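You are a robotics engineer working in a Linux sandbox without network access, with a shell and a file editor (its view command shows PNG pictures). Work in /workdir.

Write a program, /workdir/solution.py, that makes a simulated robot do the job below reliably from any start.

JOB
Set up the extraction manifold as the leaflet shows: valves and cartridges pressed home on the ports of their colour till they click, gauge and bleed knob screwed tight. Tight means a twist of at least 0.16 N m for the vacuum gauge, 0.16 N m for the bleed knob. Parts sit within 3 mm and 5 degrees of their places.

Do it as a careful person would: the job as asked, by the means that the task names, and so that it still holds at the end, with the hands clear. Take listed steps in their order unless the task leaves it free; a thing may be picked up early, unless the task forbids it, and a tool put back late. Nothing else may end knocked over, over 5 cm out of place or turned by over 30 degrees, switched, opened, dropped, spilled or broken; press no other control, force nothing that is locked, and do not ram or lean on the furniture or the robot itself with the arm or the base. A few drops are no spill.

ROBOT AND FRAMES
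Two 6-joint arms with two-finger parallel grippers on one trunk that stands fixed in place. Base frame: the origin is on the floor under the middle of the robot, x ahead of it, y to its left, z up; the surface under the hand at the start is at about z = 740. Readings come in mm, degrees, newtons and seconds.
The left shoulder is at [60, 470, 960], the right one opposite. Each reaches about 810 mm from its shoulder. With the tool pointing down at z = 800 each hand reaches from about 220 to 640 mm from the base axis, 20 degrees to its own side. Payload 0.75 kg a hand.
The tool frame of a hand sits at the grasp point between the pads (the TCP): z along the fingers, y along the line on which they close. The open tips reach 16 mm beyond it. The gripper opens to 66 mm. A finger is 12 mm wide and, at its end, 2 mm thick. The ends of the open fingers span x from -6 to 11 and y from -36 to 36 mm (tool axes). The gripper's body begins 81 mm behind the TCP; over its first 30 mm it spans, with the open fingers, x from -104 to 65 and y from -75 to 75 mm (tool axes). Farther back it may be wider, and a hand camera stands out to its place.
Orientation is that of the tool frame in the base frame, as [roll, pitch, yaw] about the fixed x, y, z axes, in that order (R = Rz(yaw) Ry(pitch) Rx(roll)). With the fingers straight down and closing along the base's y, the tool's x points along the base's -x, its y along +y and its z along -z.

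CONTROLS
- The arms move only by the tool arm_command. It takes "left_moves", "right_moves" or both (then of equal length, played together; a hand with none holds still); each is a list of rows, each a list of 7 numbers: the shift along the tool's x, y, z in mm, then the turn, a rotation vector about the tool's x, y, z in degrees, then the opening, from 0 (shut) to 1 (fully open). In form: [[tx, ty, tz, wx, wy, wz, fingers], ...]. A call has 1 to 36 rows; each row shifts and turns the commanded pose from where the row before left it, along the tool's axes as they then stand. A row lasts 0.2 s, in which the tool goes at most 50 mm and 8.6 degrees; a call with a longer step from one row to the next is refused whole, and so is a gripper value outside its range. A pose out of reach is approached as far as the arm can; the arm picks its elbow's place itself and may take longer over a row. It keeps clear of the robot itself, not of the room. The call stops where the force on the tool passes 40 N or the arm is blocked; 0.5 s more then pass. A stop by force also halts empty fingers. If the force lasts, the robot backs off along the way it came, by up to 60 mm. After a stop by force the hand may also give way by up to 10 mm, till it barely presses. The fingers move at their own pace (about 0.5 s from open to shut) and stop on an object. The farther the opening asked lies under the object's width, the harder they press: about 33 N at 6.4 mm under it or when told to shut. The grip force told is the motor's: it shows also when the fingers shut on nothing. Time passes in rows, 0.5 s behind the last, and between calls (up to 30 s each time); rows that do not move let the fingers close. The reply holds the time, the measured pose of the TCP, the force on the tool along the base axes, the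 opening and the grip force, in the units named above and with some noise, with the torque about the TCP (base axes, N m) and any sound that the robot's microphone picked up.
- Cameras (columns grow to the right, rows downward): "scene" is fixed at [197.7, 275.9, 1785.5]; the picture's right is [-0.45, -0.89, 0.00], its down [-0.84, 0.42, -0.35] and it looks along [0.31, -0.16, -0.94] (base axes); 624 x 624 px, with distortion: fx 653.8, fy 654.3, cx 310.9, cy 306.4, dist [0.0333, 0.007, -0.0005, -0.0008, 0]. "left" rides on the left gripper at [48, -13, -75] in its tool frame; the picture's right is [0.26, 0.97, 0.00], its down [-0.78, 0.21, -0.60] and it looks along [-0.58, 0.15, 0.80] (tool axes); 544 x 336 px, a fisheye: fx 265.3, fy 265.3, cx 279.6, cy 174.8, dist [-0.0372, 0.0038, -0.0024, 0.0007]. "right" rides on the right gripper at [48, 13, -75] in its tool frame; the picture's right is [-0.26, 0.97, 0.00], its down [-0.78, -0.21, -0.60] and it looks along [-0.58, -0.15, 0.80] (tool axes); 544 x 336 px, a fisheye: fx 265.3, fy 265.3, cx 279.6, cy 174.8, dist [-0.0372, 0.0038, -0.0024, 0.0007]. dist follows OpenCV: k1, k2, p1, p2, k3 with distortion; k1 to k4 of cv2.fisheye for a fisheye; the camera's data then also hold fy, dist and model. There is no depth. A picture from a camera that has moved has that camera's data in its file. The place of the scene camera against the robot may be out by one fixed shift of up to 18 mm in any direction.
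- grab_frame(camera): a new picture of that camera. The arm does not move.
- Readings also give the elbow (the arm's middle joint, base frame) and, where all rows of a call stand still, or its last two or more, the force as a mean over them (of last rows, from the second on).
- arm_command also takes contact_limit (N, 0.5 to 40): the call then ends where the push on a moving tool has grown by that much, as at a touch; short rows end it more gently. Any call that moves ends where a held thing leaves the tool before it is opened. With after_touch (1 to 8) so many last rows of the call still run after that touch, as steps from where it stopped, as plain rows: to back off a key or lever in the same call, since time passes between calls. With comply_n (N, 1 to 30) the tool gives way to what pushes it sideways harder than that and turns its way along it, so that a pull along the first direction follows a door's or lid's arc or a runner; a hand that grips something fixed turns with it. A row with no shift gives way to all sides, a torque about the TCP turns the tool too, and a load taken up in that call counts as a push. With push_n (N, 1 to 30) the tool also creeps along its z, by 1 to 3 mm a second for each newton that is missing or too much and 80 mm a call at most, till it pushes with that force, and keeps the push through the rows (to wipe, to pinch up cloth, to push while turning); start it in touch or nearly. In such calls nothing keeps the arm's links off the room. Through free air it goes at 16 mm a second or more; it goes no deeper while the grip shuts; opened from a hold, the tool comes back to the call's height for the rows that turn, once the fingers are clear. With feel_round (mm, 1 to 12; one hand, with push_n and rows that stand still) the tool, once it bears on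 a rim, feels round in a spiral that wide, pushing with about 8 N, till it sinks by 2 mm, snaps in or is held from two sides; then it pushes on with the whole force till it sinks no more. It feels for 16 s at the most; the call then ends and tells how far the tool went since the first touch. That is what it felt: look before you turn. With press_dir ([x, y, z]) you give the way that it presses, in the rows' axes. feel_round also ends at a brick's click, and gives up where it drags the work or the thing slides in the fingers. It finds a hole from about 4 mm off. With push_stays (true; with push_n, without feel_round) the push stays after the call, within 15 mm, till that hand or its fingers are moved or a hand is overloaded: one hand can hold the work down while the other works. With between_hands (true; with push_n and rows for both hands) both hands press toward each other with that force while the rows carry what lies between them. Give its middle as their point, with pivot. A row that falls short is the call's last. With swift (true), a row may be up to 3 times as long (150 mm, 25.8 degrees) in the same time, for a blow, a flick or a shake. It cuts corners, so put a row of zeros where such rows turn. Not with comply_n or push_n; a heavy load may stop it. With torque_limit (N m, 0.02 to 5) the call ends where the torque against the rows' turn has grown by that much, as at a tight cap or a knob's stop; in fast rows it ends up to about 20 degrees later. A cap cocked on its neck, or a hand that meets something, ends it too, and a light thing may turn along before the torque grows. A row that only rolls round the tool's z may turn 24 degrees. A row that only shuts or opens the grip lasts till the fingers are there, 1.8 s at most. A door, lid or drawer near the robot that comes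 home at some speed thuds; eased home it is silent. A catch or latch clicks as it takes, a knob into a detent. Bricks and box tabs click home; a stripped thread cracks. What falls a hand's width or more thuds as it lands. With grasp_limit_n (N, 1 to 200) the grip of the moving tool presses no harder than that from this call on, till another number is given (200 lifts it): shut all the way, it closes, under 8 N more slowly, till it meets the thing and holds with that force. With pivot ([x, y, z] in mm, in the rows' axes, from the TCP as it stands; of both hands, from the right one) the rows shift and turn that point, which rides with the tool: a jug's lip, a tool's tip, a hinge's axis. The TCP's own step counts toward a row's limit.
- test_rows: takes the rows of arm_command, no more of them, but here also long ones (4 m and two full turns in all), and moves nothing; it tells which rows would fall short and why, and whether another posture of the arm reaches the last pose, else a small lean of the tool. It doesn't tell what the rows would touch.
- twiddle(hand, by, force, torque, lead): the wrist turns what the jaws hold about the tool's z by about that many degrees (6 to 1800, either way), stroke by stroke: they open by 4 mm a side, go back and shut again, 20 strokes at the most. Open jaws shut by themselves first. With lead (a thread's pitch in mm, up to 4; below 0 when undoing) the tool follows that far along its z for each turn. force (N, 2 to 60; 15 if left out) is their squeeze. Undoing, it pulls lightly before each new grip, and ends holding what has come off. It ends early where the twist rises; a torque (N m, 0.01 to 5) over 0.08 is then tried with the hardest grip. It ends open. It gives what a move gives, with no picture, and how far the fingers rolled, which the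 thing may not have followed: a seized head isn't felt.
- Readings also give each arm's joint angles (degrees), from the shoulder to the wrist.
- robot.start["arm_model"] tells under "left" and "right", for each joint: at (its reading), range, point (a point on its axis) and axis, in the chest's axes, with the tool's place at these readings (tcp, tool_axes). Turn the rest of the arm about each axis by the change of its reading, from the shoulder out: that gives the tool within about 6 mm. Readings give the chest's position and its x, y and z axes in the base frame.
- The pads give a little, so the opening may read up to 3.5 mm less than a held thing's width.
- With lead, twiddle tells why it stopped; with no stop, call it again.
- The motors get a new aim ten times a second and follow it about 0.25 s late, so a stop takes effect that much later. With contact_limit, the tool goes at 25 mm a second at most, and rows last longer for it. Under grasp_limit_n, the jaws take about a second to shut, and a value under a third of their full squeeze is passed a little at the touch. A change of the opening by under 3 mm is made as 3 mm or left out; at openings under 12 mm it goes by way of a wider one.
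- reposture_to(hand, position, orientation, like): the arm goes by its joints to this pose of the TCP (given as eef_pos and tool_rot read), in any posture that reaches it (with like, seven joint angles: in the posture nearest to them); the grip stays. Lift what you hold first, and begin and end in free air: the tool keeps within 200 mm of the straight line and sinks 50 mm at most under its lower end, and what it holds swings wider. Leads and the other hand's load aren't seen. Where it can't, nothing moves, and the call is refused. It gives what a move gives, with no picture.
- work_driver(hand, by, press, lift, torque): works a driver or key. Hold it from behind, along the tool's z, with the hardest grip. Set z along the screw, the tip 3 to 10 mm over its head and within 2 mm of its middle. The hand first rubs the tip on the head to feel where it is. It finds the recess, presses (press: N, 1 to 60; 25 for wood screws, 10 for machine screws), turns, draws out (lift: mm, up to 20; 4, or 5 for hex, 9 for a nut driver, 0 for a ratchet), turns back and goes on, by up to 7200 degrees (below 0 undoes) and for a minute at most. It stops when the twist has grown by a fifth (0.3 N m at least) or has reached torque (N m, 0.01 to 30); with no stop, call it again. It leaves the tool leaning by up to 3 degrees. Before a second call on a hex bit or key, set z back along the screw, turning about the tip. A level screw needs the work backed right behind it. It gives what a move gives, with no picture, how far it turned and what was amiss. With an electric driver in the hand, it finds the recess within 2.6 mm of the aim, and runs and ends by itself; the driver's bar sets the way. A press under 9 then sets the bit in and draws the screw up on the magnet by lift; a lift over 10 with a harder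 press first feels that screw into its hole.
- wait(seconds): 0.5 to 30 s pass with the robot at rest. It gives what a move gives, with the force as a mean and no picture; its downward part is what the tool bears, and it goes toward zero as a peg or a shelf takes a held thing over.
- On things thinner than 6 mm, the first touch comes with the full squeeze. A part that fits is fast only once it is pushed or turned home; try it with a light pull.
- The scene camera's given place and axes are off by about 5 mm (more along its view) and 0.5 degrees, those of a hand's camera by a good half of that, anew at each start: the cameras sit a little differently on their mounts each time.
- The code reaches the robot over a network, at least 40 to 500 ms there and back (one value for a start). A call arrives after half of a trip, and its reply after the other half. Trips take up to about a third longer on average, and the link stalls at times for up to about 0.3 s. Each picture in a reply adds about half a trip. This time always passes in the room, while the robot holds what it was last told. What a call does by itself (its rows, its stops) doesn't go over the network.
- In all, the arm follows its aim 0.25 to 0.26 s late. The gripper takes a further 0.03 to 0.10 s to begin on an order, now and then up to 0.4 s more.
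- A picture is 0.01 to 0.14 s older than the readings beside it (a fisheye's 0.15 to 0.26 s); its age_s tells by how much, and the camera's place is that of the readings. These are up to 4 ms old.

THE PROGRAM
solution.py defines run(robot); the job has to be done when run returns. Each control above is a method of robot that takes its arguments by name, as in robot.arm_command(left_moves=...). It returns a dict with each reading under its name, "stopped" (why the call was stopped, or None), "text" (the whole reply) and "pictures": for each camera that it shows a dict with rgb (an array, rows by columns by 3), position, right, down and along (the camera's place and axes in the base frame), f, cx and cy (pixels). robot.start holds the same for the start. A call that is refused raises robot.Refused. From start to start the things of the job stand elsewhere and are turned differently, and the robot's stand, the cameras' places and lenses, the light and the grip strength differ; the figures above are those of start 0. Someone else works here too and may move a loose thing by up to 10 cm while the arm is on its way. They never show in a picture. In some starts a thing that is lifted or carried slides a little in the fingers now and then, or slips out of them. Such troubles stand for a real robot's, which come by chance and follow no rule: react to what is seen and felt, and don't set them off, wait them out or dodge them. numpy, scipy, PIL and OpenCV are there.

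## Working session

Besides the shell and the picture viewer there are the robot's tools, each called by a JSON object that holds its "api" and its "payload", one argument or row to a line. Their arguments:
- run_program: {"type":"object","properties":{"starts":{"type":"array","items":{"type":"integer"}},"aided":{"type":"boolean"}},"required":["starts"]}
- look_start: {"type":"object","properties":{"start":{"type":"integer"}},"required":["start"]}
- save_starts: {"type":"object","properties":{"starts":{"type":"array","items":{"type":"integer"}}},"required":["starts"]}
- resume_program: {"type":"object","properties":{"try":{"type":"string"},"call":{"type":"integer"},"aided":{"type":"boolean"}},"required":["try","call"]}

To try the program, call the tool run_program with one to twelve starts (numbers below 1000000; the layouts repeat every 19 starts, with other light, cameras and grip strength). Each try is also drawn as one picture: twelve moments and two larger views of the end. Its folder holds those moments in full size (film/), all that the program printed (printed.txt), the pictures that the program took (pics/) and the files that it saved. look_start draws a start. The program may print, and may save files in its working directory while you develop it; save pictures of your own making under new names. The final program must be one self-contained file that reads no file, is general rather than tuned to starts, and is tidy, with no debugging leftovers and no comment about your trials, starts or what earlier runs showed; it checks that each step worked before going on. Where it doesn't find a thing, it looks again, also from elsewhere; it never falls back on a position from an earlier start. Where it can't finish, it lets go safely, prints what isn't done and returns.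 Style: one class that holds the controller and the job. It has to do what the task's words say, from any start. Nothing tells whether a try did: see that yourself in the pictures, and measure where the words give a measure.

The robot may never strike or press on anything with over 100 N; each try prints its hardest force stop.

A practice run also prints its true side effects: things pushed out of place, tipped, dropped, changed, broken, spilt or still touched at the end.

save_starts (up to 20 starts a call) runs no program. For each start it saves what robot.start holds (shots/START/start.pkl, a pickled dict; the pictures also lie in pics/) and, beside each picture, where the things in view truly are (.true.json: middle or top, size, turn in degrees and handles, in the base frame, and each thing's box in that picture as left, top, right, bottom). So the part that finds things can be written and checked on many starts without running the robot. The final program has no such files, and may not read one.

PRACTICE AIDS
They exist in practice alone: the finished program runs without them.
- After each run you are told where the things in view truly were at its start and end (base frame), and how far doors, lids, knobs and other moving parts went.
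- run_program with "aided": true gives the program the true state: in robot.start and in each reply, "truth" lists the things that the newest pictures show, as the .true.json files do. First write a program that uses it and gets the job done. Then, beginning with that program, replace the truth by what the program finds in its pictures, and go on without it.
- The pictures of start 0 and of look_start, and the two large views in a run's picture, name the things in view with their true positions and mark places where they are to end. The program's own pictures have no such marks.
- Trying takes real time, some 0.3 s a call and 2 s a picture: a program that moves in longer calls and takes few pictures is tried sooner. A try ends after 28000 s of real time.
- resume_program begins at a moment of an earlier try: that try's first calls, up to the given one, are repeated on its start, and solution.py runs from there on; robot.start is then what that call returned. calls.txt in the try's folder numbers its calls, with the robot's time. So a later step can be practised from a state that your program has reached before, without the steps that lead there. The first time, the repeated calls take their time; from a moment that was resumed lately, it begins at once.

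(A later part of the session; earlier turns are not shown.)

```bash
cd /workdir && cat p_geom.py p_cam.py p_fit.py
```

```text
import itertools

import cv2
import numpy as np
from scipy.spatial.transform import Rotation

UP = np.array([0.0, 0.0, 1.0])
TABLE = 740.0


# ---------------------------------------------------------------- poses (4 x 4, mm)

def unit(v):
    v = np.asarray(v, float)
    return v / np.maximum(np.linalg.norm(v, axis=-1, keepdims=True), 1e-12)


def frame(place=(0, 0, 0), axes=np.eye(3)):
    pose = np.eye(4)
    pose[:3, :3], pose[:3, 3] = axes, place
    return pose


def turn(vector):
    return cv2.Rodrigues(np.asarray(vector, float))[0]


def turn_of(axes):
    return Rotation.from_matrix(axes[:3, :3]).as_rotvec()


def upright(place, yaw=0.0):
    return frame(place, turn(UP * np.radians(yaw)))


def yaw_of(pose):
    return float(np.degrees(np.arctan2(pose[1, 0], pose[0, 0])))


def wrap(angle, period=360.0):
    return (angle + period / 2) % period - period / 2


def inverse(pose):
    return frame(-pose[:3, :3].T @ pose[:3, 3], pose[:3, :3].T)


def carry(pose, points):
    return np.asarray(points, float) @ pose[:3, :3].T + pose[:3, 3]


def shifted(pose, by):
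    return frame(by) @ pose


def twisted(pose, twist, about):
    """The pose shifted by twist[:3] and turned by twist[3:] round a point."""
    axes = turn(twist[3:])
    return frame(about + twist[:3] - axes @ about, axes) @ pose


def gap_between(a, b):
    """The twist that takes pose a to pose b, round a's origin."""
    return np.r_[b[:3, 3] - a[:3, 3], turn_of(b[:3, :3] @ a[:3, :3].T)]


def nudged(pose, twist):
    """The pose moved by a twist given in its own axes."""
    return pose @ frame(twist[:3], turn(twist[3:]))


def lever(a, b):
    """Takes a twist round pose a's origin to the same twist round pose b's origin."""
    matrix = np.eye(6)
    matrix[:3, 3:] = np.cross(np.eye(3), b[:3, 3] - a[:3, 3]).T
    return matrix


def spin(pose):
    """Takes a twist in the pose's own axes to the outer axes."""
    return np.kron(np.eye(2), pose[:3, :3])


def blend(a, b, share):
    return twisted(a, gap_between(a, b) * share, a[:3, 3])


def tool_pose(place, heading, lean):
    """A tool with a level closing line that leans from straight down toward a heading."""
    heading, lean = np.radians([heading, lean])
    z = np.array([np.sin(lean) * np.cos(heading), np.sin(lean) * np.sin(heading), -np.cos(lean)])
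    y = np.array([-np.sin(heading), np.cos(heading), 0.0])
    return frame(place, np.stack([np.cross(y, z), y, z], 1))


def heading_of(tool):
    return float(np.degrees(np.arctan2(-tool[0, 1], tool[1, 1])))


def square_up(axes):
    u, _, v = np.linalg.svd(np.asarray(axes, float))
    return u @ v


def doubt(shift, turn_degrees):
    """Covariance of a twist with independent shifts (mm) and turns."""
    return np.diag(np.r_[np.broadcast_to(shift, 3), np.radians(np.broadcast_to(turn_degrees, 3))] ** 2 + 1e-12)


# ---------------------------------------------------------------- an arm's joints (radians)

def make_chain(model, chest):
    real = [0, 1, 3, 4, 5, 6]
    points = carry(chest, np.array(model["point"])[real])
    tool = chest @ frame(model["tcp"], square_up(np.array(model["tool_axes"]).T))
    return {"real": real, "at": np.radians(model["at"])[real], "range": np.radians(model["range"])[real],
            "points": points, "axes": unit(np.array(model["axis"])[real]) @ chest[:3, :3].T, "tool": tool,
            "shoulder": points[1], "wrist": carry(inverse(tool), points[4]),
            "links": (np.linalg.norm(points[2] - points[1]), np.linalg.norm(points[4] - points[2]))}


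def forward(chain, joints):
    """The tool's pose and its twist for a turn of each joint."""
    pose, axes, points = np.eye(4), [], []
    for axis, point, angle in zip(chain["axes"], chain["points"], joints - chain["at"]):
        axes.append(pose[:3, :3] @ axis)
        points.append(carry(pose, point))
        swing = turn(axis * angle)
        pose = pose @ frame(point - swing @ point, swing)
    pose = pose @ chain["tool"]
    return pose, np.vstack([np.cross(axes, pose[:3, 3] - np.array(points)).T, np.transpose(axes)])


def backward(chain, goal, joints):
    """The joints for a pose, nearest to the given ones."""
    scale = np.array([1, 1, 1, 150, 150, 150.0])
    for _ in range(40):
        pose, rates = forward(chain, joints)
        miss, rates = gap_between(pose, goal) * scale, rates * scale[:, None]
        if np.abs(miss).max() < 2e-3:
            break
        step = np.linalg.solve(rates.T @ rates + 4 * np.eye(6), rates.T @ miss)
        joints = joints + step / max(1.0, np.abs(step).max() / 0.3)
    return joints


# ---------------------------------------------------------------- pictures

def make_view(picture):
    """A picture made ready for measuring: lens, given pose and colours without cast, stronger in the shade."""
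    rgb = picture["rgb"].astype(np.float32)
    light = rgb.mean(2)
    plain = (light > np.percentile(light, 60)) & (np.ptp(rgb, axis=2) < 0.35 * light) & (light < 250)
    grey = np.median(rgb[plain], 0) if plain.sum() > 500 else rgb.mean((0, 1)) + 1
    axes = square_up(np.stack([picture["right"], picture["down"], picture["along"]], 1))
    image = rgb / grey.astype(np.float32)
    level = image.mean(2, keepdims=True)
    return {"image": level + (image - level) * 0.6 / level.clip(0.3, 0.6), "rgb": picture["rgb"],
            "pose": frame(picture["position"], axes), "fisheye": picture.get("model") == "fisheye",
            "f": np.array([picture["f"], picture.get("fy", picture["f"])]),
            "centre": np.array([picture["cx"], picture["cy"]]),
            "dist": np.array(picture.get("dist", np.zeros(5)), float),
            "free": np.ones(light.shape, bool)}


def lit_area(rgb):
    """The part of a picture that the lens fills."""
    mask = np.zeros(rgb.shape[:2], np.uint8)
    cv2.fillConvexPoly(mask, cv2.convexHull(cv2.findNonZero(np.uint8(cv2.blur(rgb.max(2), (5, 5)) > 12))), 1)
    return cv2.erode(mask, np.ones((7, 7), np.uint8)) > 0


def project(view, points):
    """Pixels of points given in the camera's frame."""
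    xy, z, k = points[..., :2], points[..., 2:], view["dist"]
    if view["fisheye"]:
        r = np.maximum(np.linalg.norm(xy, axis=-1, keepdims=True), 1e-9)
        a = np.arctan2(r, z)
        a2 = np.minimum(a * a, 2.5)
        flat = xy / r * a * (1 + a2 * (k[0] + a2 * (k[1] + a2 * (k[2] + a2 * k[3]))))
    else:
        p = xy / np.maximum(z, 1e-3)
        x, y = p[..., 0], p[..., 1]
        r2 = np.minimum(x * x + y * y, 3.0)
        flat = p * (1 + r2 * (k[0] + r2 * (k[1] + r2 * k[4])))[..., None] + np.stack(
            [2 * k[2] * x * y + k[3] * (r2 + 2 * x * x), k[2] * (r2 + 2 * y * y) + 2 * k[3] * x * y], -1)
    return flat * view["f"] + view["centre"]


def sight(view, pixels):
    """Unit rays, in the camera's frame, through pixels."""
    flat = (np.asarray(pixels, float) - view["centre"]) / view["f"]
    guess = flat.copy()
    for _ in range(8):
        if view["fisheye"]:
            a = np.maximum(np.linalg.norm(guess, axis=-1, keepdims=True), 1e-9)
            rays = np.concatenate([guess / a * np.sin(a), np.cos(a)], -1)
        else:
            rays = unit(np.concatenate([guess, np.ones_like(guess[..., :1])], -1))
        guess += flat - (project(view, rays) - view["centre"]) / view["f"]
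    return rays


def sample(image, pixels):
    shape = pixels.shape[:-1]
    flat = pixels.reshape(-1, 2).astype(np.float32)
    grid = np.zeros((-(-max(len(flat), 1) // 1024) * 1024, 2), np.float32)
    grid[:len(flat)] = flat
    values = cv2.remap(image, grid.reshape(-1, 1024, 2), None, cv2.INTER_LINEAR, borderMode=cv2.BORDER_REPLICATE)
    return values.reshape(len(grid), -1)[:len(flat)].reshape(shape + image.shape[2:])


def is_free(view, pixels):
    rows, columns = view["free"].shape
    u, v = np.rint(pixels[..., 0]).astype(int), np.rint(pixels[..., 1]).astype(int)
    inside = (u > 1) & (u < columns - 2) & (v > 1) & (v < rows - 2)
    return inside & view["free"][np.clip(v, 0, rows - 1), np.clip(u, 0, columns - 1)]


# ---------------------------------------------------------------- outlines and their fit to a picture
# An outline is a table of edge points. Columns: place, tangent, outward direction, the normals of two
# faces that must both look at the camera, and the colour step from outside to inside ("tone").

WIDEST = 110  # the farthest that an outline is slid, in pixels
SWELL = np.array([0.3, 0.75])  # by how many pixels blur may make a grey or a coloured thing look larger or smaller


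def edge_table(place, tangent, outward, first, second, tone):
    return np.hstack(np.broadcast_arrays(place, unit(tangent), unit(outward), first, second, unit(tone)))


def stroke(a, b, outward, first, second, tone, step=5.0):
    a, b = np.array(a, float), np.array(b, float)
    count = max(2, int(np.linalg.norm(b - a) / step + 0.37))
    return edge_table(a + np.outer((np.arange(count) + 0.5) / count, b - a), b - a, outward, first, second, tone)


def level_edge(out, side):
    """Outward direction and facing normals of a level edge: any (0), near the camera (1) or far from it (-1)."""
    return (out - 3 * UP, out, out) if side > 0 else (out - side * UP, UP, -out if side else UP)


def circle(x, y, z, radius, tone, side=0, count=24):
    a = (np.arange(count) + 0.5) * 2 * np.pi / count
    out = np.stack([np.cos(a), np.sin(a), 0 * a], 1)
    return edge_table(out * radius + [x, y, z], np.cross(UP, out), *level_edge(out, side), tone)


def oblong(x0, x1, y0, y1, z, tone, side=0, step=5.0):
    corners = np.array([[x0, y0, z], [x1, y0, z], [x1, y1, z], [x0, y1, z]], float)
    return np.vstack([stroke(a, b, *level_edge(unit(np.cross(b - a, UP)), side), tone, step)
                      for a, b in zip(corners, np.roll(corners, -1, 0))])


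def posts(x0, x1, y0, y1, z0, z1, tone, step=5.0):
    """The upright edges of a box, where they are part of its silhouette."""
    parts = []
    for x, nx in ((x0, np.array([-1.0, 0, 0])), (x1, np.array([1.0, 0, 0]))):
        for y, ny in ((y0, np.array([0, -1.0, 0])), (y1, np.array([0, 1.0, 0]))):
            parts += [stroke([x, y, z0], [x, y, z1], nx + ny, s * nx, -s * ny, tone, step) for s in (1, -1)]
    return np.vstack(parts)


def shape(edges, walls=(), boxes=(), drums=(), glass=()):
    """Fixed edges, round walls (x, y, radius, z0, z1, tone) and solids; all but glass ones hide edges."""
    return {"edges": np.vstack(edges), "walls": list(walls), "boxes": list(boxes), "drums": list(drums),
            "glass": list(glass)}


def joined(model, parts):
    """A model with upright parts (model, place) standing in it."""
    whole = {key: list(value) for key, value in model.items()}
    whole["edges"] = np.vstack([model["edges"]] + [part["edges"] + np.r_[at, np.zeros(15)] for part, at in parts])
    for part, (x, y, z) in parts:
        for key in ("walls", "drums"):
            whole[key] += [(a + x, b + y, r, z0 + z, z1 + z, *rest) for a, b, r, z0, z1, *rest in part[key]]
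        whole["boxes"] += [tuple(np.array(box) + np.repeat([x, y, z], 2)) for box in part["boxes"]]
    return whole


def hidden(model, eye, points):
    """Which points lie behind one of the model's solids."""
    way = points - eye
    way = np.where(np.abs(way) < 1e-6, 1e-6, way)
    end = 1 - 1.0 / np.linalg.norm(way, axis=1)
    behind = np.zeros(len(points), bool)
    for box in model["boxes"]:
        low, high = (np.array(box[0::2]) + 0.2 - eye) / way, (np.array(box[1::2]) - 0.2 - eye) / way
        behind |= np.minimum(low, high).max(1).clip(0) < np.minimum(np.maximum(low, high).min(1), end)
    for x, y, radius, z0, z1 in model["drums"]:
        off = eye[:2] - [x, y]
        a, b = (way[:, :2] ** 2).sum(1), way[:, :2] @ off
        root = np.sqrt(np.maximum(b * b - a * (off @ off - (radius - 0.3) ** 2), 0))
        low, high = (z0 + 0.2 - eye[2]) / way[:, 2], (z1 - 0.2 - eye[2]) / way[:, 2]
        enter = np.maximum((-b - root) / a, np.minimum(low, high)).clip(0)
        behind |= enter < np.minimum(np.minimum((-b + root) / a, np.maximum(low, high)), end)
    return behind


def visible_edges(model, eye):
    parts = [model["edges"]]
    for x, y, radius, z0, z1, tone in model["walls"]:
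        off = eye[:2] - [x, y]
        distance = np.linalg.norm(off)
        if distance > 1.3 * radius:
            for sign in (1, -1):
                a = np.arctan2(off[1], off[0]) + sign * np.arccos(radius / distance)
                out = np.array([np.cos(a), np.sin(a), 0])
                foot, face = out * radius + [x, y, 0], np.append(unit(off), 0)
                parts.append(stroke(foot + UP * z0, foot + UP * z1, out, face, face, tone, 2.0))
    table = np.vstack(parts)
    to_eye = unit(eye - table[:, :3])
    table = table[((to_eye * table[:, 9:12]).sum(1) > 0.02) & ((to_eye * table[:, 12:15]).sum(1) > 0.02)]
    return table[~hidden(model, eye, table[:, :3])]


def draw_outline(view, model, pose):
    """The edges that the view should show: their table, pixels and outward directions in the picture."""
    to_camera = inverse(view["pose"]) @ pose
    table = visible_edges(model, inverse(to_camera)[:3, 3])
    pixels, along, out = (project(view, carry(to_camera, table[:, :3] + 0.2 * way))
                          for way in (0, table[:, 3:6], table[:, 6:9]))
    normal = unit((along - pixels)[:, ::-1] * [1, -1])
    normal *= np.sign((normal * (out - pixels)).sum(1))[:, None]
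    keep = is_free(view, pixels)
    return table[keep], pixels[keep], normal[keep]


def find_edges(view, pixels, normal, tone, window):
    """How far along each normal the nearest strong step of the wanted tone lies, and if there is one."""
    steps = np.arange(-window - 1.5, window + 1.6, 0.5)
    line = pixels[:, None] + steps[:, None] * normal[:, None]
    across = normal[:, None, ::-1] * [1, -1]
    level = np.einsum("nkc,nc->nk", sum(sample(view["image"], line + s * across) for s in (-1, 0, 1)) / 3, tone)
    drop = level[:, :-4] - level[:, 4:]
    mid, at = drop[:, 1:-1], steps[3:-3]
    peak = (mid >= drop[:, :-2]) & (mid >= drop[:, 2:]) & (mid > 0.035) & is_free(view, line[:, 3:-3])
    merit = np.where(peak, np.sqrt(np.abs(mid)) * np.exp(-(at / (window + 0.5)) ** 2), 0)
    best, rows = merit.argmax(1), np.arange(len(pixels))
    before, top, after = drop[rows, best], drop[rows, best + 1], drop[rows, best + 2]
    return at[best] + 0.25 * (after - before) / np.maximum(2 * top - before - after, 1e-6), merit.max(1) > 0


def pixel_rates(view, pose, points):
    """Change of each point's pixel for a twist of the pose round its origin (n x 2 x 6)."""
    to_camera, world = inverse(view["pose"]), carry(pose, points)
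    pixels = project(view, carry(to_camera, world))
    slide = np.stack([project(view, carry(to_camera, world + 0.05 * way)) - pixels for way in np.eye(3)], 2) / 0.05
    return np.concatenate([slide, np.cross((world - pose[:3, 3])[:, None], slide)], 2)


def agreement(view, tone, way):
    """A padded map of how well each pixel's surroundings show a step of this tone in one of 16 directions."""
    maps = view.setdefault("maps", {})
    if tone not in maps:
        dy, dx = np.gradient(cv2.GaussianBlur(view["image"] @ np.float32(tone), (0, 0), 1.0))
        weight = view["free"] / (np.hypot(dx, dy) + 0.012)
        maps[tone] = dx * weight, dy * weight
    if (tone, way) not in maps:
        angle = way * np.pi / 8
        agree = np.maximum(-maps[tone][0] * np.cos(angle) - maps[tone][1] * np.sin(angle), 0)
        maps[tone, way] = np.pad((255 * agree ** 4).astype(np.uint16), WIDEST)
    return maps[tone, way]


def search(view, model, guesses, radius):
    """Slides each guess's outline over the picture; gives (score, guess, pixel shift), best first."""
    results, radius = [], int(min(radius, WIDEST))
    for guess in guesses:
        table, pixels, normal = draw_outline(view, model, guess)
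        if len(table) < 8:
            continue
        total = np.zeros((2 * radius + 1, 2 * radius + 1), np.uint16)
        chosen = np.unique(np.linspace(0, len(table) - 1, 150).astype(int))
        ways = np.rint(np.arctan2(normal[chosen, 1], normal[chosen, 0]) * 8 / np.pi).astype(int) % 16
        corners = np.rint(pixels[chosen]).astype(int) + WIDEST - radius
        for tone, way, (u, v) in zip(table[chosen, 15:].tolist(), ways.tolist(), corners.tolist()):
            total += agreement(view, tuple(tone), way)[v:v + 2 * radius + 1, u:u + 2 * radius + 1]
        v, u = np.unravel_index(total.argmax(), total.shape)
        results.append((total[v, u] / 255 / (len(chosen) + 12), guess, np.array([u, v], float) - radius))
    return sorted(results, key=lambda result: -result[0])


def fit(view, model, centre, prior, guess, shift):
    """Fits a pose to the picture's edges, from a shifted guess. Gives it with its covariance and its support."""
    pose, hold = guess, np.linalg.inv(prior)
    table, pixels, _ = draw_outline(view, model, guess)
    for _ in range(3):
        rates = pixel_rates(view, pose, table[:, :3]).reshape(-1, 6)
        miss = (pixels + shift - project(view, carry(inverse(view["pose"]) @ pose, table[:, :3]))).ravel()
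        trust = 3.0 / (len(table) + 1)
        step = np.linalg.solve(trust * rates.T @ rates + hold, trust * rates.T @ miss + hold @ gap_between(pose, centre))
        pose = twisted(pose, step, pose[:3, 3])
    firm = np.pad(hold, (0, 2)) + np.diag(np.r_[np.zeros(6), SWELL ** -2])
    for window in (6, 5, 4, 3, 2, 1.5, 1.5):
        table, pixels, normal = draw_outline(view, model, pose)
        if len(table) < 8:
            return None
        miss, found = find_edges(view, pixels, normal, table[:, 15:], window)
        grey = np.ptp(table[:, 15:], axis=1) == 0
        rates = np.c_[np.einsum("nk,nkj->nj", normal, pixel_rates(view, pose, table[:, :3])), grey, ~grey]
        back, step = np.pad(gap_between(pose, centre), (0, 2)), np.zeros(8)
        for scale in (window / 2, window / 3, window / 4):
            weight = found / (1 + ((miss - rates @ step) / max(scale, 0.6)) ** 2) ** 2 / max(scale, 1.2) ** 2
            evidence = rates.T @ (rates * weight[:, None])
            step = np.linalg.solve(evidence + firm, rates.T @ (weight * miss) + firm @ back)
        pose = twisted(pose, step[:6], pose[:3, 3])
    good, away = found & (np.abs(miss - rates @ step) < 1.0), gap_between(pose, centre)
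    return {"pose": pose, "doubt": np.linalg.inv(evidence + firm)[:6, :6], "share": good.mean(), "count": int(good.sum()),
            "surprise": away @ hold @ away}


def best_fit(fits):
    return max(filter(None, fits), key=lambda one: one["count"] * one["share"] - 0.5 * one["surprise"], default=None)


def locate(view, model, centre, prior):
    """Tries the shapes that the outline may have under the prior, and fits the most promising ones."""
    points = draw_outline(view, model, centre)[0][:, :3]
    if len(points) < 8:
        return None
    root = np.linalg.cholesky(prior)
    moves = pixel_rates(view, centre, points) @ root
    _, sizes, ways = np.linalg.svd((moves - moves.mean(0)).reshape(-1, 6) / np.sqrt(len(points)), full_matrices=False)
    pitch = 2.5
    while np.prod(2 * np.rint(2.5 * sizes / pitch) + 1) > 300:
        pitch *= 1.15
    grids = [np.arange(-n, n + 1) * pitch / max(size, 1e-6) for size, n in zip(sizes, np.rint(2.5 * sizes / pitch))]
    guesses = [twisted(centre, root @ ways.T @ sigmas, centre[:3, 3])
               for sigmas in itertools.product(*grids) if np.linalg.norm(sigmas) < 3.6]
    ranked = search(view, model, guesses, 3.2 * np.linalg.norm(moves.mean(0), 2) + 2)
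    return best_fit(fit(view, model, centre, prior, guess, shift)
                    for _, guess, shift in ranked[:4] + [(0, centre, np.zeros(2))])
```

```bash
cd /workdir && cat p_hand.py p_core.py
```

```text
# ---------------------------------------------------------------- the gripper (tool frame; y counts outward from a pad)

FULL_GAP = 66.0
PINCH = np.array([3.5, 0.0, 11.0])
FINGER = [[(0.5, 0, 17), (8.7, 0, 17), (0.5, 2.7, 17), (8.2, 2.7, 17), (-20.2, 5.1, -36), (20, 4.5, -30),
           (15, 16, -15), (-14, 19, -25), (18, 20, -30)],
          [(-20.2, 5.1, -36), (20, 4.5, -30), (18, 20, -30), (-14, 19, -25), (-33, 8, -56), (30, 6, -46),
           (30, 24, -47), (-33, 26, -56), (32, 7, -55), (32, 25, -56), (26, 5, -39), (26, 22, -41)],
          [(x, y, z) for x in (-21, 21) for y in (6, 32) for z in (-56, -81)]]
BODY = [(-30, 30, -75, 75, -125, -81), (-104, -30, -26, 26, -135, -81), (35, 68, -30, 30, -100, -66),
        (-38, 38, -38, 38, -215, -125)]


def finger_points(points, side, gap):
    return (np.array(points, float) + [0, gap / 2, 0]) * [1, side, 1]


def finger_outline(gap):
    edges = []
    for side in (1, -1):
        a, b, c, d, e, f = finger_points([(8.69, 0.1, 17), (0.49, 0.1, 17), (-2.53, 0.33, 14), (-20.16, 5.1, -36),
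                                          (8.64, 2.64, 15), (14.49, 15.13, -14)], side, gap)
        inner, front = np.array([0, -side, 0.1]), np.array([1, 0, -1.0])
        edges += [stroke(a, b, [0, -side, 1], inner, inner, DARK, 1.5),
                  stroke(c, d, [-1, -side, 0], inner, inner, DARK, 2.5),
                  stroke(e, f, [1, side, 1], front, front, DARK, 2.0)]
    return shape(edges)


def blank_out(view, points, margin=2):
    """Takes the convex hull of points (camera frame) out of the view's usable area."""
    mask = np.zeros(view["free"].shape, np.uint8)
    hull = cv2.convexHull(np.rint(project(view, points).clip(-2000, 2000)).astype(np.int32))
    cv2.fillConvexPoly(mask, hull, 1)
    cv2.polylines(mask, [hull], True, 1, 2 * margin + 1)
    view["free"] = view["free"] & (mask == 0)
    view.pop("maps", None)


def hull_points(corners, pitch):
    """Points along all lines between the corners."""
    corners = np.array(corners, float)
    lines = [np.linspace(a, b, 2 + int(np.linalg.norm(b - a) / pitch)) for a, b in itertools.combinations(corners, 2)]
    points = np.vstack(lines)
    return points[np.unique(np.rint(points / pitch), axis=0, return_index=True)[1]]


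def box_corners(box):
    return list(itertools.product(box[0:2], box[2:4], box[4:6]))


FINGER_CLOUD = np.vstack([np.vstack([piece, hull_points(piece, pitch)]) for piece, pitch in zip(FINGER, (5, 10, 14))])
BODY_CLOUD = np.vstack([np.vstack([box_corners(box), hull_points(box_corners(box), 22)]) for box in BODY])


def hand_points(gap):
    return np.vstack([finger_points(FINGER_CLOUD, 1, gap), finger_points(FINGER_CLOUD, -1, gap), BODY_CLOUD])


def distance_to(model, points):
    """The least distance from points (in the model's frame) to its solids; below zero inside."""
    beyond = [np.abs(points - np.reshape(box, (3, 2)).mean(1)) - np.diff(np.reshape(box, (3, 2)))[:, 0] / 2
              for box in model["boxes"] + model["glass"]]
    beyond += [np.stack([np.hypot(points[:, 0] - x, points[:, 1] - y) - radius,
                         np.abs(points[:, 2] - (z0 + z1) / 2) - (z1 - z0) / 2], 1) for x, y, radius, z0, z1 in model["drums"]]
    return min((np.linalg.norm(out.clip(0), axis=1) + np.minimum(out.max(1), 0)).min() for out in beyond)


def height_of(model):
    return max(solid[-1] for solid in model["boxes"] + model["drums"] + model["glass"])


def pinch_pose(point, heading, lean):
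    return tool_pose(point, heading, lean) @ frame(-PINCH)


def backed_off(goal, height):
    """A pose that much higher, from which the hand's camera sees what the goal pinches."""
    return shifted(goal, UP * height - np.append(goal[:2, 2], 0) / -goal[2, 2] * max(height - 35, 0))


# ---------------------------------------------------------------- the controller and the job

HANDS = ("left", "right")
SIDE = {"left": 1, "right": -1}
OTHER = {"left": "right", "right": "left"}
REACH, EASY_REACH = 586.0, 552.0  # from shoulder to wrist
GIVE = np.array([0, 0.23, 0.15, 0.4, 0.4, 0])  # degrees that a joint yields to 1 N m
TIGHT, SLIP_TWIST, PAD_FRICTION = 0.16, 0.42, 0.5  # N m asked for, and N m at which the pads are to slip
WRING = 25  # degrees to each side by which a part is turned out of a port
PLAY = doubt([1.0, 1.0, 0.05], [0.03, 0.03, 0.4])  # how far a touch may jog a thing that stands


class Trouble(Exception):
    """A step did not go as planned."""


class ManifoldJob:
    """Keeps one estimate of arms, cameras and things, moves the arms by it and does the leaflet's steps."""

    def __init__(self, robot):
        self.robot, self.now = robot, robot.start
        self.shapes, self.packed = kit()
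        self.nodes, self.spread, self.arms = {}, np.zeros((0, 0)), {}
        self.holds, self.lost, self.wrong = {}, set(), []
        chest = frame(self.now["chest position"], square_up(np.transpose(self.now["chest axes"])))
        for hand in HANDS:
            chain = make_chain(self.now["arm_model"][hand], chest)
            read = self.read_pose(hand)
            given = inverse(read) @ make_view(self.now["pictures"][hand])["pose"]
            self.arms[hand] = {"chain": chain, "joints": chain["at"], "seen at": chain["at"], "given": given,
                               "command": shifted(read, 5 * UP), "bias": np.zeros(6), "opening": 1.0, "offsets": np.zeros(6),
                               "slot": self.new_slot(np.diag(np.radians([0.9, 0.7, 0.9, 2.3, 2, 2.3]) ** 2))}
            about = lever(frame(chain["shoulder"]), np.eye(4))
            self.add(hand + " base", None, np.eye(4), about @ doubt(2.5, 0.3) @ about.T)
            self.add(hand, hand + " base", np.eye(4), doubt(0.8, 0.25))
            self.add(hand + " camera", hand, given, doubt(3.2, 0.3))
        self.add("scene camera", None, make_view(self.now["pictures"]["scene"])["pose"], doubt(10, 0.5))
        self.take_in(self.now)

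    # ------------------------------------------------------------ the estimate: a tree of poses with one covariance

    def new_slot(self, spread):
        size = len(self.spread)
        self.spread = np.pad(self.spread, (0, 6))
        self.spread[size:, size:] = spread
        return slice(size, size + 6)

    def add(self, name, parent, local, spread):
        """Puts a thing at a pose on its parent, forgetting what was known about it."""
        slot = self.nodes[name]["slot"] if name in self.nodes else self.new_slot(spread)
        self.spread[slot], self.spread[:, slot] = 0, 0
        self.spread[slot, slot] = spread
        self.nodes[name] = {"parent": parent, "local": local, "slot": slot}

    def loosen(self, name, spread):
        slot = self.nodes[name]["slot"]
        self.spread[slot, slot] += spread

    def trace(self, name):
        """A node's pose, and its twist for each error in the estimate."""
        if name is None:
            return np.eye(4), np.zeros((6, len(self.spread)))
        node = self.nodes[name]
        pose, rates = self.trace(node["parent"])
        if name in self.arms:
            arm = self.arms[name]
            link, joint_rates = forward(arm["chain"], arm["joints"] + arm["offsets"])
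            rates = lever(pose, pose @ link) @ rates
            rates[:, arm["slot"]] += spin(pose) @ joint_rates
            pose = pose @ link
        rates = lever(pose, pose @ node["local"]) @ rates
        pose = pose @ node["local"]
        rates[:, node["slot"]] += spin(pose)
        return pose, rates

    def pose(self, name):
        return self.trace(name)[0]

    def relation(self, name, other):
        """Both poses, and the twist of the first against the other for each error in the estimate."""
        (pose, rates), (base, base_rates) = self.trace(name), self.trace(other)
        return pose, base, rates - lever(base, pose) @ base_rates

    def hand_to(self, name, parent, spread):
        """From now on the thing rides with another parent."""
        pose, base, link = self.relation(name, parent)
        node, change = self.nodes[name], np.eye(len(self.spread))
        change[node["slot"]] = spin(pose).T @ link
        self.spread = change @ self.spread @ change.T
        node["parent"], node["local"] = parent, inverse(base) @ pose
        self.loosen(name, spread)

    def correct(self, change):
        for node in self.nodes.values():
            node["local"] = nudged(node["local"], change[node["slot"]])
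        for arm in self.arms.values():
            arm["offsets"] = arm["offsets"] + change[arm["slot"]]

    def children(self, parent):
        return [name for name, node in self.nodes.items() if node["parent"] == parent and name in self.shapes]

    def things(self):
        return [name for name in self.nodes if name in self.shapes]

    def held(self, hand):
        return next(iter(self.children(hand)), None)

    # ------------------------------------------------------------ looking

    def snap(self, camera):
        """A new picture, with the fingers masked and the arm's joints brought up to its moment."""
        view = make_view(self.robot.grab_frame(camera=camera)["pictures"][camera])
        view["camera"] = camera + " camera"
        if camera in self.arms:
            arm, slot = self.arms[camera], self.nodes[camera]["slot"]
            arm["joints"] = backward(arm["chain"], view["pose"] @ inverse(arm["given"]), arm["joints"])
            keep = 0.97 * np.exp(-np.linalg.norm(arm["joints"] - arm["seen at"]) / np.radians(60))
            arm["seen at"] = arm["joints"]
            self.nodes[camera]["local"] = blend(np.eye(4), self.nodes[camera]["local"], keep)
            self.spread[slot] *= keep
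            self.spread[:, slot] *= keep
            self.loosen(camera, (1 - keep ** 2) * doubt(0.8, 0.25))
            view["free"] = view["lens"] = lit_area(view["rgb"])
            to_camera = inverse(self.nodes[view["camera"]]["local"])
            for side, piece in itertools.product((1, -1), FINGER):
                blank_out(view, carry(to_camera, finger_points(hull_points(piece, 20), side, self.gap(camera))))
                blank_out(view, carry(to_camera, finger_points(piece, side, self.gap(camera))))
        return view

    def outline(self, view, name):
        """The edges of a thing, and of what is packed in it, that nothing hides from the view's camera."""
        inside = [child for child in self.children(name) if name in ("stand", "tray")]
        model = joined(self.shapes[name], [(self.shapes[child], self.nodes[child]["local"][:3, 3]) for child in inside])
        pose, eye = self.pose(name), self.pose(view["camera"])[:3, 3]
        table = visible_edges(model, carry(inverse(pose), eye))
        for other in self.things():
            if other != name and other not in inside:
                back = inverse(self.pose(other))
                table = table[~hidden(self.shapes[other], carry(back, eye), carry(back @ pose, table[:, :3]))]
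        return shape([table])

    def measure(self, view, name, least=0.6, model=None, leeway=None):
        """Fits a thing's outline in a view and, if enough of it is found, corrects the estimate.

        The leeway is how far it may have moved unnoticed; it is granted if that fits clearly better."""
        model = model or self.outline(view, name)
        pose, view["pose"], link = self.relation(name, view["camera"])
        prior = link @ self.spread @ link.T + (doubt(0.08, 0.04) if view["fisheye"] else doubt(1.0, 0.2))
        found = locate(view, model, pose, prior)
        if leeway is not None and (found is None or found["share"] < 0.9):
            wide = prior + spin(pose) @ leeway @ spin(pose).T
            moved = locate(view, model, pose, wide)
            if moved and moved["share"] >= least and (found is None or moved["count"] > 1.12 * found["count"] + 2):
                self.loosen(name, leeway)
                found, prior = moved, wide
        if found is None or found["share"] < least or found["count"] < 14 or found["surprise"] > 45:
            return False
        gain = self.spread @ link.T @ np.linalg.inv(prior)
        seen = inverse(view["pose"]) @ found["pose"]
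        for _ in range(3 if view["fisheye"] else 1):
            self.correct(gain @ gap_between(self.pose(name), self.pose(view["camera"]) @ seen))
        self.spread -= gain @ (prior - found["doubt"]) @ gain.T
        self.spread = (self.spread + self.spread.T) / 2
        return True

    def slip(self, name, shift, turn_degrees):
        """The doubt of a held thing that may have slid and pivoted between the pads."""
        local = self.nodes[name]["local"]
        closing = np.array([0.0, 1.0, 0.0])
        pads = frame(PINCH, square_up(np.stack([np.cross(closing, local[:3, 2]), closing, local[:3, 2]], 1)))
        rates = spin(local).T @ lever(pads, local) @ spin(pads)
        return rates @ doubt(shift * np.array([0.4, 0.1, 1]), turn_degrees * np.array([0.5, 1, 0.5])) @ rates.T

    def sight_fingers(self, hand):
        """Finds where the hand's camera truly sits, from the fingers in its picture."""
        view = self.snap(hand)
        view["free"] = view["lens"]
        return self.measure(view, hand, 0.8, finger_outline(self.gap(hand)))

    def find(self, view, name, hand):
        """Searches the scene picture for a thing, all over the table within a hand's reach."""
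        view["pose"] = self.pose(view["camera"])
        model = joined(self.shapes[name], [(self.shapes[part], at) for part, (holder, at) in self.packed.items()
                                           if holder == name and self.nodes.get(part, {"parent": name})["parent"] == name])
        shoulder = self.arms[hand]["chain"]["shoulder"]
        places = [(x, y, TABLE) for x in np.arange(260, 900, 110) for y in np.arange(-715, 720, 110)
                  if np.hypot(x - shoulder[0], y - shoulder[1]) < 820 and SIDE[hand] * y < 640]
        yaws = {"knob": [0], "gauge": [0], "rack": range(-180, 0, 5), "stand": range(-180, 0, 5)}.get(name, range(-180, 180, 5))
        reach = 85 * view["f"][0] / np.linalg.norm(view["pose"][:3, 3] - [500, 0, TABLE])
        ranked = search(view, model, [upright(place, yaw) for place in places for yaw in yaws], reach)
        prior, fits = doubt([60, 60, 8], [0.5, 0.5, 6]), []
        for _, guess, shift in ranked[:12]:
            fits.append(fit(view, model, guess, prior, guess, shift))
        found = best_fit(fits)
        if found is None or found["share"] < 0.55:
            return False
        eye, at = view["pose"][:3, 3], found["pose"][:3, 3]
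        at = eye + (at - eye) * (TABLE - eye[2]) / (at[2] - eye[2])
        self.add(name, None, upright(at, yaw_of(found["pose"])), doubt([20, 20, 0.3], [0.1, 0.1, 4]))
        for part, (holder, at) in self.packed.items():
            if holder == name and part not in self.nodes:
                self.add(part, name, frame(at), doubt([0.3, 0.3, 0.1], 0.4))
        return self.measure(view, name, 0.5)

    # ------------------------------------------------------------ readings

    def read_pose(self, hand):
        return frame(self.now[hand + "_eef_pos"], Rotation.from_euler("xyz", self.now[hand + "_tool_rot"], degrees=True).as_matrix())

    def gap(self, hand):
        return self.now[hand + "_finger_gap"]

    def take_in(self, reply):
        self.now = reply
        for hand, arm in self.arms.items():
            arm["joints"] = backward(arm["chain"], self.read_pose(hand), np.radians(reply[hand + "_joint angles"])[arm["chain"]["real"]])
```

```bash
cd /workdir && cat p_move.py; cat ed.py rs.py sm.py pr.py show.py
```

```text
    # ------------------------------------------------------------ moving (poses are true ones, as far as they are known)

    def joints_for(self, hand, goal, near=None):
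        """The joint readings at which the tool is at the goal."""
        arm = self.arms[hand]
        local = inverse(self.pose(hand + " base")) @ goal @ inverse(self.nodes[hand]["local"])
        return backward(arm["chain"], local, (arm["joints"] if near is None else near) + arm["offsets"]) - arm["offsets"]

    def outreach(self, hand, goal):
        """The way from the shoulder to where the wrist would be."""
        chain = self.arms[hand]["chain"]
        return carry(goal, chain["wrist"]) - carry(self.nodes[hand + " base"]["local"], chain["shoulder"])

    def stretch(self, hand, goal):
        return np.linalg.norm(self.outreach(hand, goal))

    def bend(self, hand, goal):
        """How many degrees the tool would be off the forearm's line, or off the side where the wrist flips."""
        out, (upper, fore) = self.outreach(hand, goal), self.arms[hand]["chain"]["links"]
        far, ahead = np.linalg.norm(out), unit(out * [1, 1, 0])
        slope = np.arcsin(out[2] / far) - np.arccos(min((far ** 2 + fore ** 2 - upper ** 2) / (2 * far * fore), 1))
        under = goal[:3, 2] @ (np.sin(slope) * ahead - np.cos(slope) * UP)
        aside = abs(goal[:3, 2] @ np.cross(UP, ahead))
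        return np.degrees(np.arcsin(min(np.hypot(under, aside) if under > 0 else max(aside + 0.3 * under, 0), 1)))

    def drawn_in(self, hand, goal, reach=REACH):
        """The goal, moved level toward the shoulder as far as needed to reach it."""
        out = self.outreach(hand, goal)
        spare = np.sqrt(max(reach ** 2 - out[2] ** 2, 0)) - np.linalg.norm(out[:2])
        return shifted(goal, min(spare, 0) * np.append(unit(out[:2]), 0))

    def slack(self, hand, joints, push=0.0):
        """How far each joint sags from its aim while the tool pushes down so hard, and how far friction makes it trail."""
        chain = self.arms[hand]["chain"]
        pose, rates = forward(chain, joints)
        wrist, body, tip = (-(lever(pose, pose @ frame(point)) @ rates)[2] for point in (chain["wrist"], (0, 0, -100), PINCH))
        load = 0.00981 * (0.7 * wrist + 0.9 * body)
        load[1] += 0.00981 * (wrist[1] - wrist[2])
        weight = kind_of(self.held(hand))["weight"] if self.held(hand) else 0.0
        return (np.radians(load * [0, 0.12, 0.05, 0, 0, 0] + 0.001 * GIVE * (weight - push) * tip),
                np.radians([0.17, 0.57 + 0.05 * abs(load[1]), 0.9 - 0.11 * abs(load[2]), 0.1, 0.2, 0.2]))

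    def aim(self, hand):
        """Where the motors are told to be; a stop leaves them an offset that bears the arm's weight."""
        arm = self.arms[hand]
        return backward(arm["chain"], arm["command"], arm["joints"]) + arm["bias"]

    def send(self, hand, steps, **options):
        """Plays a row for each step: an aim for the joints, a new opening in mm, or None to hold still."""
        arm, rows = self.arms[hand], []
        for step in steps:
            if np.isscalar(step):
                arm["opening"] = float(np.clip(step / FULL_GAP, 0, 1))
            start = arm["command"]
            goal = forward(arm["chain"], step - arm["bias"])[0] if np.ndim(step) else start
            twist = gap_between(start, goal)
            count = int(max(np.linalg.norm(twist[:3]) / 48, np.linalg.norm(twist[3:]) / np.radians(8.5))) + 1
            for share in np.arange(1, count + 1) / count:
                part = inverse(arm["command"]) @ blend(start, goal, share)
                row = np.round(np.r_[part[:3, 3], np.degrees(turn_of(part))], 4)
                rows.append([*row.tolist(), arm["opening"]])
                arm["command"] = nudged(arm["command"], np.r_[row[:3], np.radians(row[3:])])
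        for first in range(0, len(rows), 36):
            self.take_in(self.robot.arm_command(**{hand + "_moves": rows[first:first + 36]}, **options))
            stopped = self.now["stopped"] or ("out of reach" if "out of reach" in self.now["text"] else None)
            if stopped:
                arm["command"], arm["bias"] = self.read_pose(hand), -self.slack(hand, arm["joints"])[0]
            name = self.held(hand)
            if name and self.gap(hand) < kind_of(name)["width"] - 7:
                self.hand_to(name, None, doubt(30, 10))
                self.lost.add(name)
                raise Trouble(f"the {name} slipped out of the fingers")
            if stopped:
                return stopped
        return None

    def follow(self, hand, steps, relax=True, **options):
        """Like send, but through poses, with sag and friction made up for. Learns from what the end misses by."""
        arm = self.arms[hand]
        joints, aims, resting = arm["joints"], [], True
        for step in steps:
            if not np.ndim(step):
                aims.append(step)
                resting = True
                continue
            before, joints = joints, self.joints_for(hand, step, joints)
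            sag, drag = self.slack(hand, joints)
            push = drag * np.clip((joints - before) / np.radians(0.04), -1, 1)
            if resting and len(steps) > 1:
                aims.append(before - sag + push)
            aims.append(joints - sag + push)
            resting = False
        stopped = self.send(hand, aims + [None, None, joints - sag][:3 if relax else 1], **options)
        if not stopped:
            believed = backward(arm["chain"], arm["command"], arm["joints"])
            arm["command"] = forward(arm["chain"], believed + 0.4 * np.clip(arm["joints"] - joints, -0.02, 0.02))[0]
        return stopped

    def glide(self, hand, *goals, pace=30.0, opening=None, **options):
        """Takes the wrist along straight lines to the goals, easing in and out."""
        wrist, poses = frame(self.arms[hand]["chain"]["wrist"]), []
        for start, goal in zip([self.pose(hand), *goals], goals):
            twist = gap_between(start, goal)
            count = int(1.4 * max(np.linalg.norm(twist[:3]), 280 * np.linalg.norm(twist[3:])) / pace) + 1
            shares = (1 - np.cos(np.pi * np.arange(1, count + 1) / count)) / 2
            shares = 0.75 * shares + 0.25 * np.arange(1, count + 1) / count
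            poses += [blend(start @ wrist, goal @ wrist, share) @ inverse(wrist) for share in shares]
        return self.follow(hand, poses if opening is None else [opening, *poses], **options)

    def settle(self, hand, goal, point=PINCH, within=0.5, tries=6):
        """Corrects the tool until a point on it is where the goal has it. Gives what it still misses by."""
        for attempt in range(tries + 1):
            miss = carry(goal, point) - carry(self.pose(hand), point)
            if attempt == tries or np.linalg.norm(miss * [1, 1, 0.4]) < within or self.glide(hand, goal, pace=8):
                break
        return miss

    def creep(self, hand, point, by):
        """Moves a point on the tool a few mm by shoulder and wrist alone; the elbow's friction would spoil it."""
        arm = self.arms[hand]
        chain, joints = arm["chain"], arm["joints"]
        aim = self.aim(hand)
        if by[2]:
            pose, rates = forward(chain, joints)
            way = (lever(pose, pose @ frame(point)) @ rates)[:3, 1]
            sag, drag = self.slack(hand, joints)
            aim[1] = joints[1] + by[2] / way[2] - sag[1] + drag[1] * np.sign(by[2] / way[2])
            by = by - way * by[2] / way[2]
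        pose = forward(chain, aim)[0]
        wrist = carry(pose, chain["wrist"])
        out = carry(pose, point) - wrist
        swing = np.cross(out, by - UP * (by @ out) / out[2]) / (out @ out)
        aim = backward(chain, twisted(pose, np.r_[0, 0, 0, swing], wrist), aim)
        roll = np.radians([0, 0, 0, 0, 0, 2])  # small steps are only followed while some joint is on the move
        return self.send(hand, [aim + roll, aim - roll, aim])

    def trim(self, hand, goal, point=PINCH, within=0.5, tries=6):
        """Nudges the tool sideways until a point on it is over where the goal has it."""
        for attempt in range(tries + 1):
            miss = (carry(goal, point) - carry(self.pose(hand), point)) * [1, 1, 0]
            if attempt == tries or np.linalg.norm(miss) < within:
                return np.linalg.norm(miss)
            self.creep(hand, point, 0.8 * miss)

    def press(self, hand, goal, push):
        """Leans down on what keeps the tool from the goal, with all joints loaded so that the push is straight."""
        joints = self.joints_for(hand, goal)
        sag, drag = self.slack(hand, joints, push)
        aim = joints - sag + drag * np.clip((self.slack(hand, joints)[0] - sag) / np.radians(0.1), -1, 1)
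        return self.send(hand, list(np.linspace(self.aim(hand), aim, 5)[1:]) + [None])

    def rise(self, hand, height):
        """Lifts the tool. A stretched arm moves its shoulder and then its elbow: together, their friction reads as a blow."""
        start, arm = self.pose(hand), self.arms[hand]
        if self.stretch(hand, start) < EASY_REACH + 12:
            return self.glide(hand, shifted(start, UP * height), pace=8)
        joints, aims = arm["joints"], []
        for shoulder, elbow in ((-6.0 - height / 11, -0.2), (0.2, 11.0)):
            change = np.radians([0, shoulder, elbow, 0, -shoulder - elbow, 0])
            for share in np.linspace(0, 1, 10):
                sag, drag = self.slack(hand, joints + share * change)
                aims.append(joints + share * change - sag + 0.7 * drag * np.sign(change))
            joints = joints + change
        return self.send(hand, aims + [None, joints - sag])

    def set_fingers(self, hand, opening, **options):
        self.send(hand, [opening], **options)

    def route(self, hand, goal):
        """The poses through which the hand, and what it holds, goes over everything on the table."""
        start, held = self.pose(hand), self.held(hand)
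        top = max([TABLE + RIM] + [self.pose(name)[2, 3] + height_of(self.shapes[name]) for name in self.things() if name != held])
        level = top + 30 + (start[2, 3] - self.pose(held)[2, 3] if held else 20)
        ends = [shifted(pose, UP * max(level - pose[2, 3], 0)) for pose in (start, goal)]
        ways = [self.drawn_in(hand, end, EASY_REACH) for end, pose in zip(ends, (start, goal)) if pose[2, 3] < level - 5]
        if np.linalg.norm((goal - start)[:2, 3]) < 50:
            ways = []
        if min(self.bend(hand, blend(*ends, share)) for share in np.linspace(0.1, 0.9, 9)) < 10:
            middle = blend(*ends, 0.5)
            ways = [self.drawn_in(hand, pose) for pose in (ends[0], tool_pose(middle[:3, 3], heading_of(middle), 0), ends[1])]
        return [*ways, self.drawn_in(hand, goal)]

    def travel(self, hand, goal, **options):
        """Goes to a pose in free air; more slowly with a heavy load, or after a stop."""
        heavy = self.held(hand) and kind_of(self.held(hand))["weight"] > 3
        for pace in (12, 8, 6) if heavy else (30, 12, 6):
            if not self.glide(hand, *self.route(hand, goal), pace=pace, **options):
                return
        raise Trouble(f"the {hand} arm was stopped on its way")

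    def park(self, hand):
        shoulder = self.arms[hand]["chain"]["shoulder"]
        heading = SIDE[hand] * 70
        goal = upright(shoulder, heading) @ tool_pose((200, 0, 70), 0, 0)
        if np.linalg.norm((goal - self.pose(hand))[:3, 3]) > 40:
            self.travel(hand, tool_pose(shoulder + [230, 0, 70], 0, 0))
            self.glide(hand, goal, pace=45)
def sub(f,a,b,c=1):
    s=open(f).read(); assert a in s,(f,a); open(f,'w').write(s.replace(a,b) if c==0 else s.replace(a,b,c))
def cut(f,a,b,new):
    s=open(f).read(); i=s.index(a); k=s.index(b,i) if b else len(s); open(f,'w').write(s[:i]+new+s[k:])
# reload the job's state at a shot
import pickle,zlib,glob,sys,time
import numpy as np
from lib import *
np.set_printoptions(precision=2,suppress=True,linewidth=200)
_L={}
def log(run):
    if run not in _L: _L[run]=pickle.load(open(sorted(glob.glob(f'runs/{run}*'),key=len)[0]+'/log.pkl','rb'))
    return _L[run]
def unpack(view):
    v=dict(view); v.pop('maps',None)
    if v['rgb'].ndim<3:
        v['rgb']=cv2.imdecode(v['rgb'],1)
        for k in ('free','lens'):
            if k in v: v[k]=np.unpackbits(v[k])[:v['rgb'].size//3].reshape(v['rgb'].shape[:2])>0
    return v
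def at(run,n):
    x=[s for s in log(run)['shots'] if s['n']==n][0]
    j=ManifoldJob.__new__(ManifoldJob); j.__dict__.update(pickle.loads(zlib.decompress(x['state']))); j.shapes,j.packed=kit()
    v=unpack(x['view']); v['image']=make_view(dict(rgb=v['rgb'],right=[1,0,0],down=[0,1,0],along=[0,0,1],position=[0,0,0],f=1,cx=0,cy=0))['image']
    return j,v,x
# python3 sm.py 035 [starts] : summary
import sys,glob,re
for d in sorted(glob.glob(f'runs/{sys.argv[1]}_start*'),key=lambda d:int(d.split('start')[1])):
    if sys.argv[2:] and d.split('start')[1] not in sys.argv[2:]: continue
    T=open(d+'/printed.txt').read().split('\n'); out=[]; n=0; marks=[]
    for l in T:
        m=re.match(r'\s*\[(\d+)\]',l)
        if m: n=int(m[1])
        if l.startswith('== MARK'): marks.append(l.split('call ')[1].split()[0])
        if l.startswith('Trouble') or 'Error' in l or 'left the tool' in l or 'thud' in l or 'crack' in l: out.append(f'{n}:{l.strip()[:90] if not l.strip().startswith("[") else re.sub(r"^.*stopped=","",l)[:90]}')
    out=[o for i,o in enumerate(out) if not('left the tool' in o and any('left the tool' in p for p in out[max(0,i-2):i]))][:14]
    print(d.split('/')[1],'marks',' '.join(marks)); [print('    ',o) for o in out]
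# python3 pr.py run a b [all] : printed lines between calls
import sys,re,glob
d=sorted(glob.glob(f'runs/{sys.argv[1]}*'),key=len)[0]; a,b=int(sys.argv[2]),int(sys.argv[3]); n=0; pat=sys.argv[4] if sys.argv[4:] else None
for l in open(d+'/printed.txt'):
    m=re.match(r'\s*\[(\d+)\]',l)
    if m: n=int(m[1])
    if a<=n<=b and l.strip() and (pat is None or re.search(pat,l)):
        l=re.sub(r'\.0(?=[\], ])','',l.strip()); l=re.sub(r' +',' ',l).replace('[ ','[').replace(' ]',']').replace('[0. 0. 0.] [0. 0. 0.]','').replace('-0. ','0 ').replace('-0.]','0]').replace(' 0. ',' 0 ').replace('the commanded pose is now the measured one','').replace('est-true','e-t')
        print(l[:175])
# python3 show.py run n1 n2 ... | a-b   -> v/a.png ; option s=scale c=cols raw=1 crop=u0,v0,u1,v1
import sys
from dv import *
from lib import *
exec(open('vz.py').read())
import rs; L=rs.log(sys.argv[1])['shots']; o=dict(a.split('=') for a in sys.argv[2:] if '=' in a); want=[]
for a in sys.argv[2:]:
    if '=' not in a: b=[int(x) for x in a.split('-')]; want+=range(b[0],b[-1]+1)
sc=float(o.get('s',1)); ims=[]
for x in L:
    if x['n'] not in want: continue
    v=rs.unpack(x['view']); v['image']=make_view(dict(rgb=v['rgb'],right=[1,0,0],down=[0,1,0],along=[0,0,1],position=[0,0,0],f=1,cx=0,cy=0))['image']; v['pose']=np.eye(4); k=max(2,int(np.ceil(sc)))
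    im=cv2.resize((255*(v['rgb']/255.)**.75).astype(np.uint8),None,fx=k,fy=k,interpolation=cv2.INTER_CUBIC)
    for name,model,pose,ok,free in ([] if 'raw' in o else x['items']):
        v['free']=np.unpackbits(free)[:v['rgb'].size//3].reshape(v['rgb'].shape[:2])>0
        t,px,n=draw_outline(v,model,pose)
        if not len(t): continue
        miss,found=find_edges(v,px,n,t[:,15:],1.5)
        for p,m,f in zip(px,miss,found): cv2.circle(im,tuple(np.rint(((p+.5)*k-.5)*16).astype(int)),int(17*k/sc),((0,255,0) if ok else (0,200,255)) if f and abs(m)<1 else (255,0,255),-1,cv2.LINE_AA,4)
    if 'crop' in o: c=[int(a)*k for a in o['crop'].split(',')]; im=im[c[1]:c[3],c[0]:c[2]]
    im=np.ascontiguousarray(cv2.resize(im,None,fx=sc/k,fy=sc/k,interpolation=cv2.INTER_AREA)); cv2.putText(im,str(x['n']),(4,18),0,.6,(255,255,0),2); ims.append(im)
sheet(ims,int(o.get('c',3)),'v/a.png')
```

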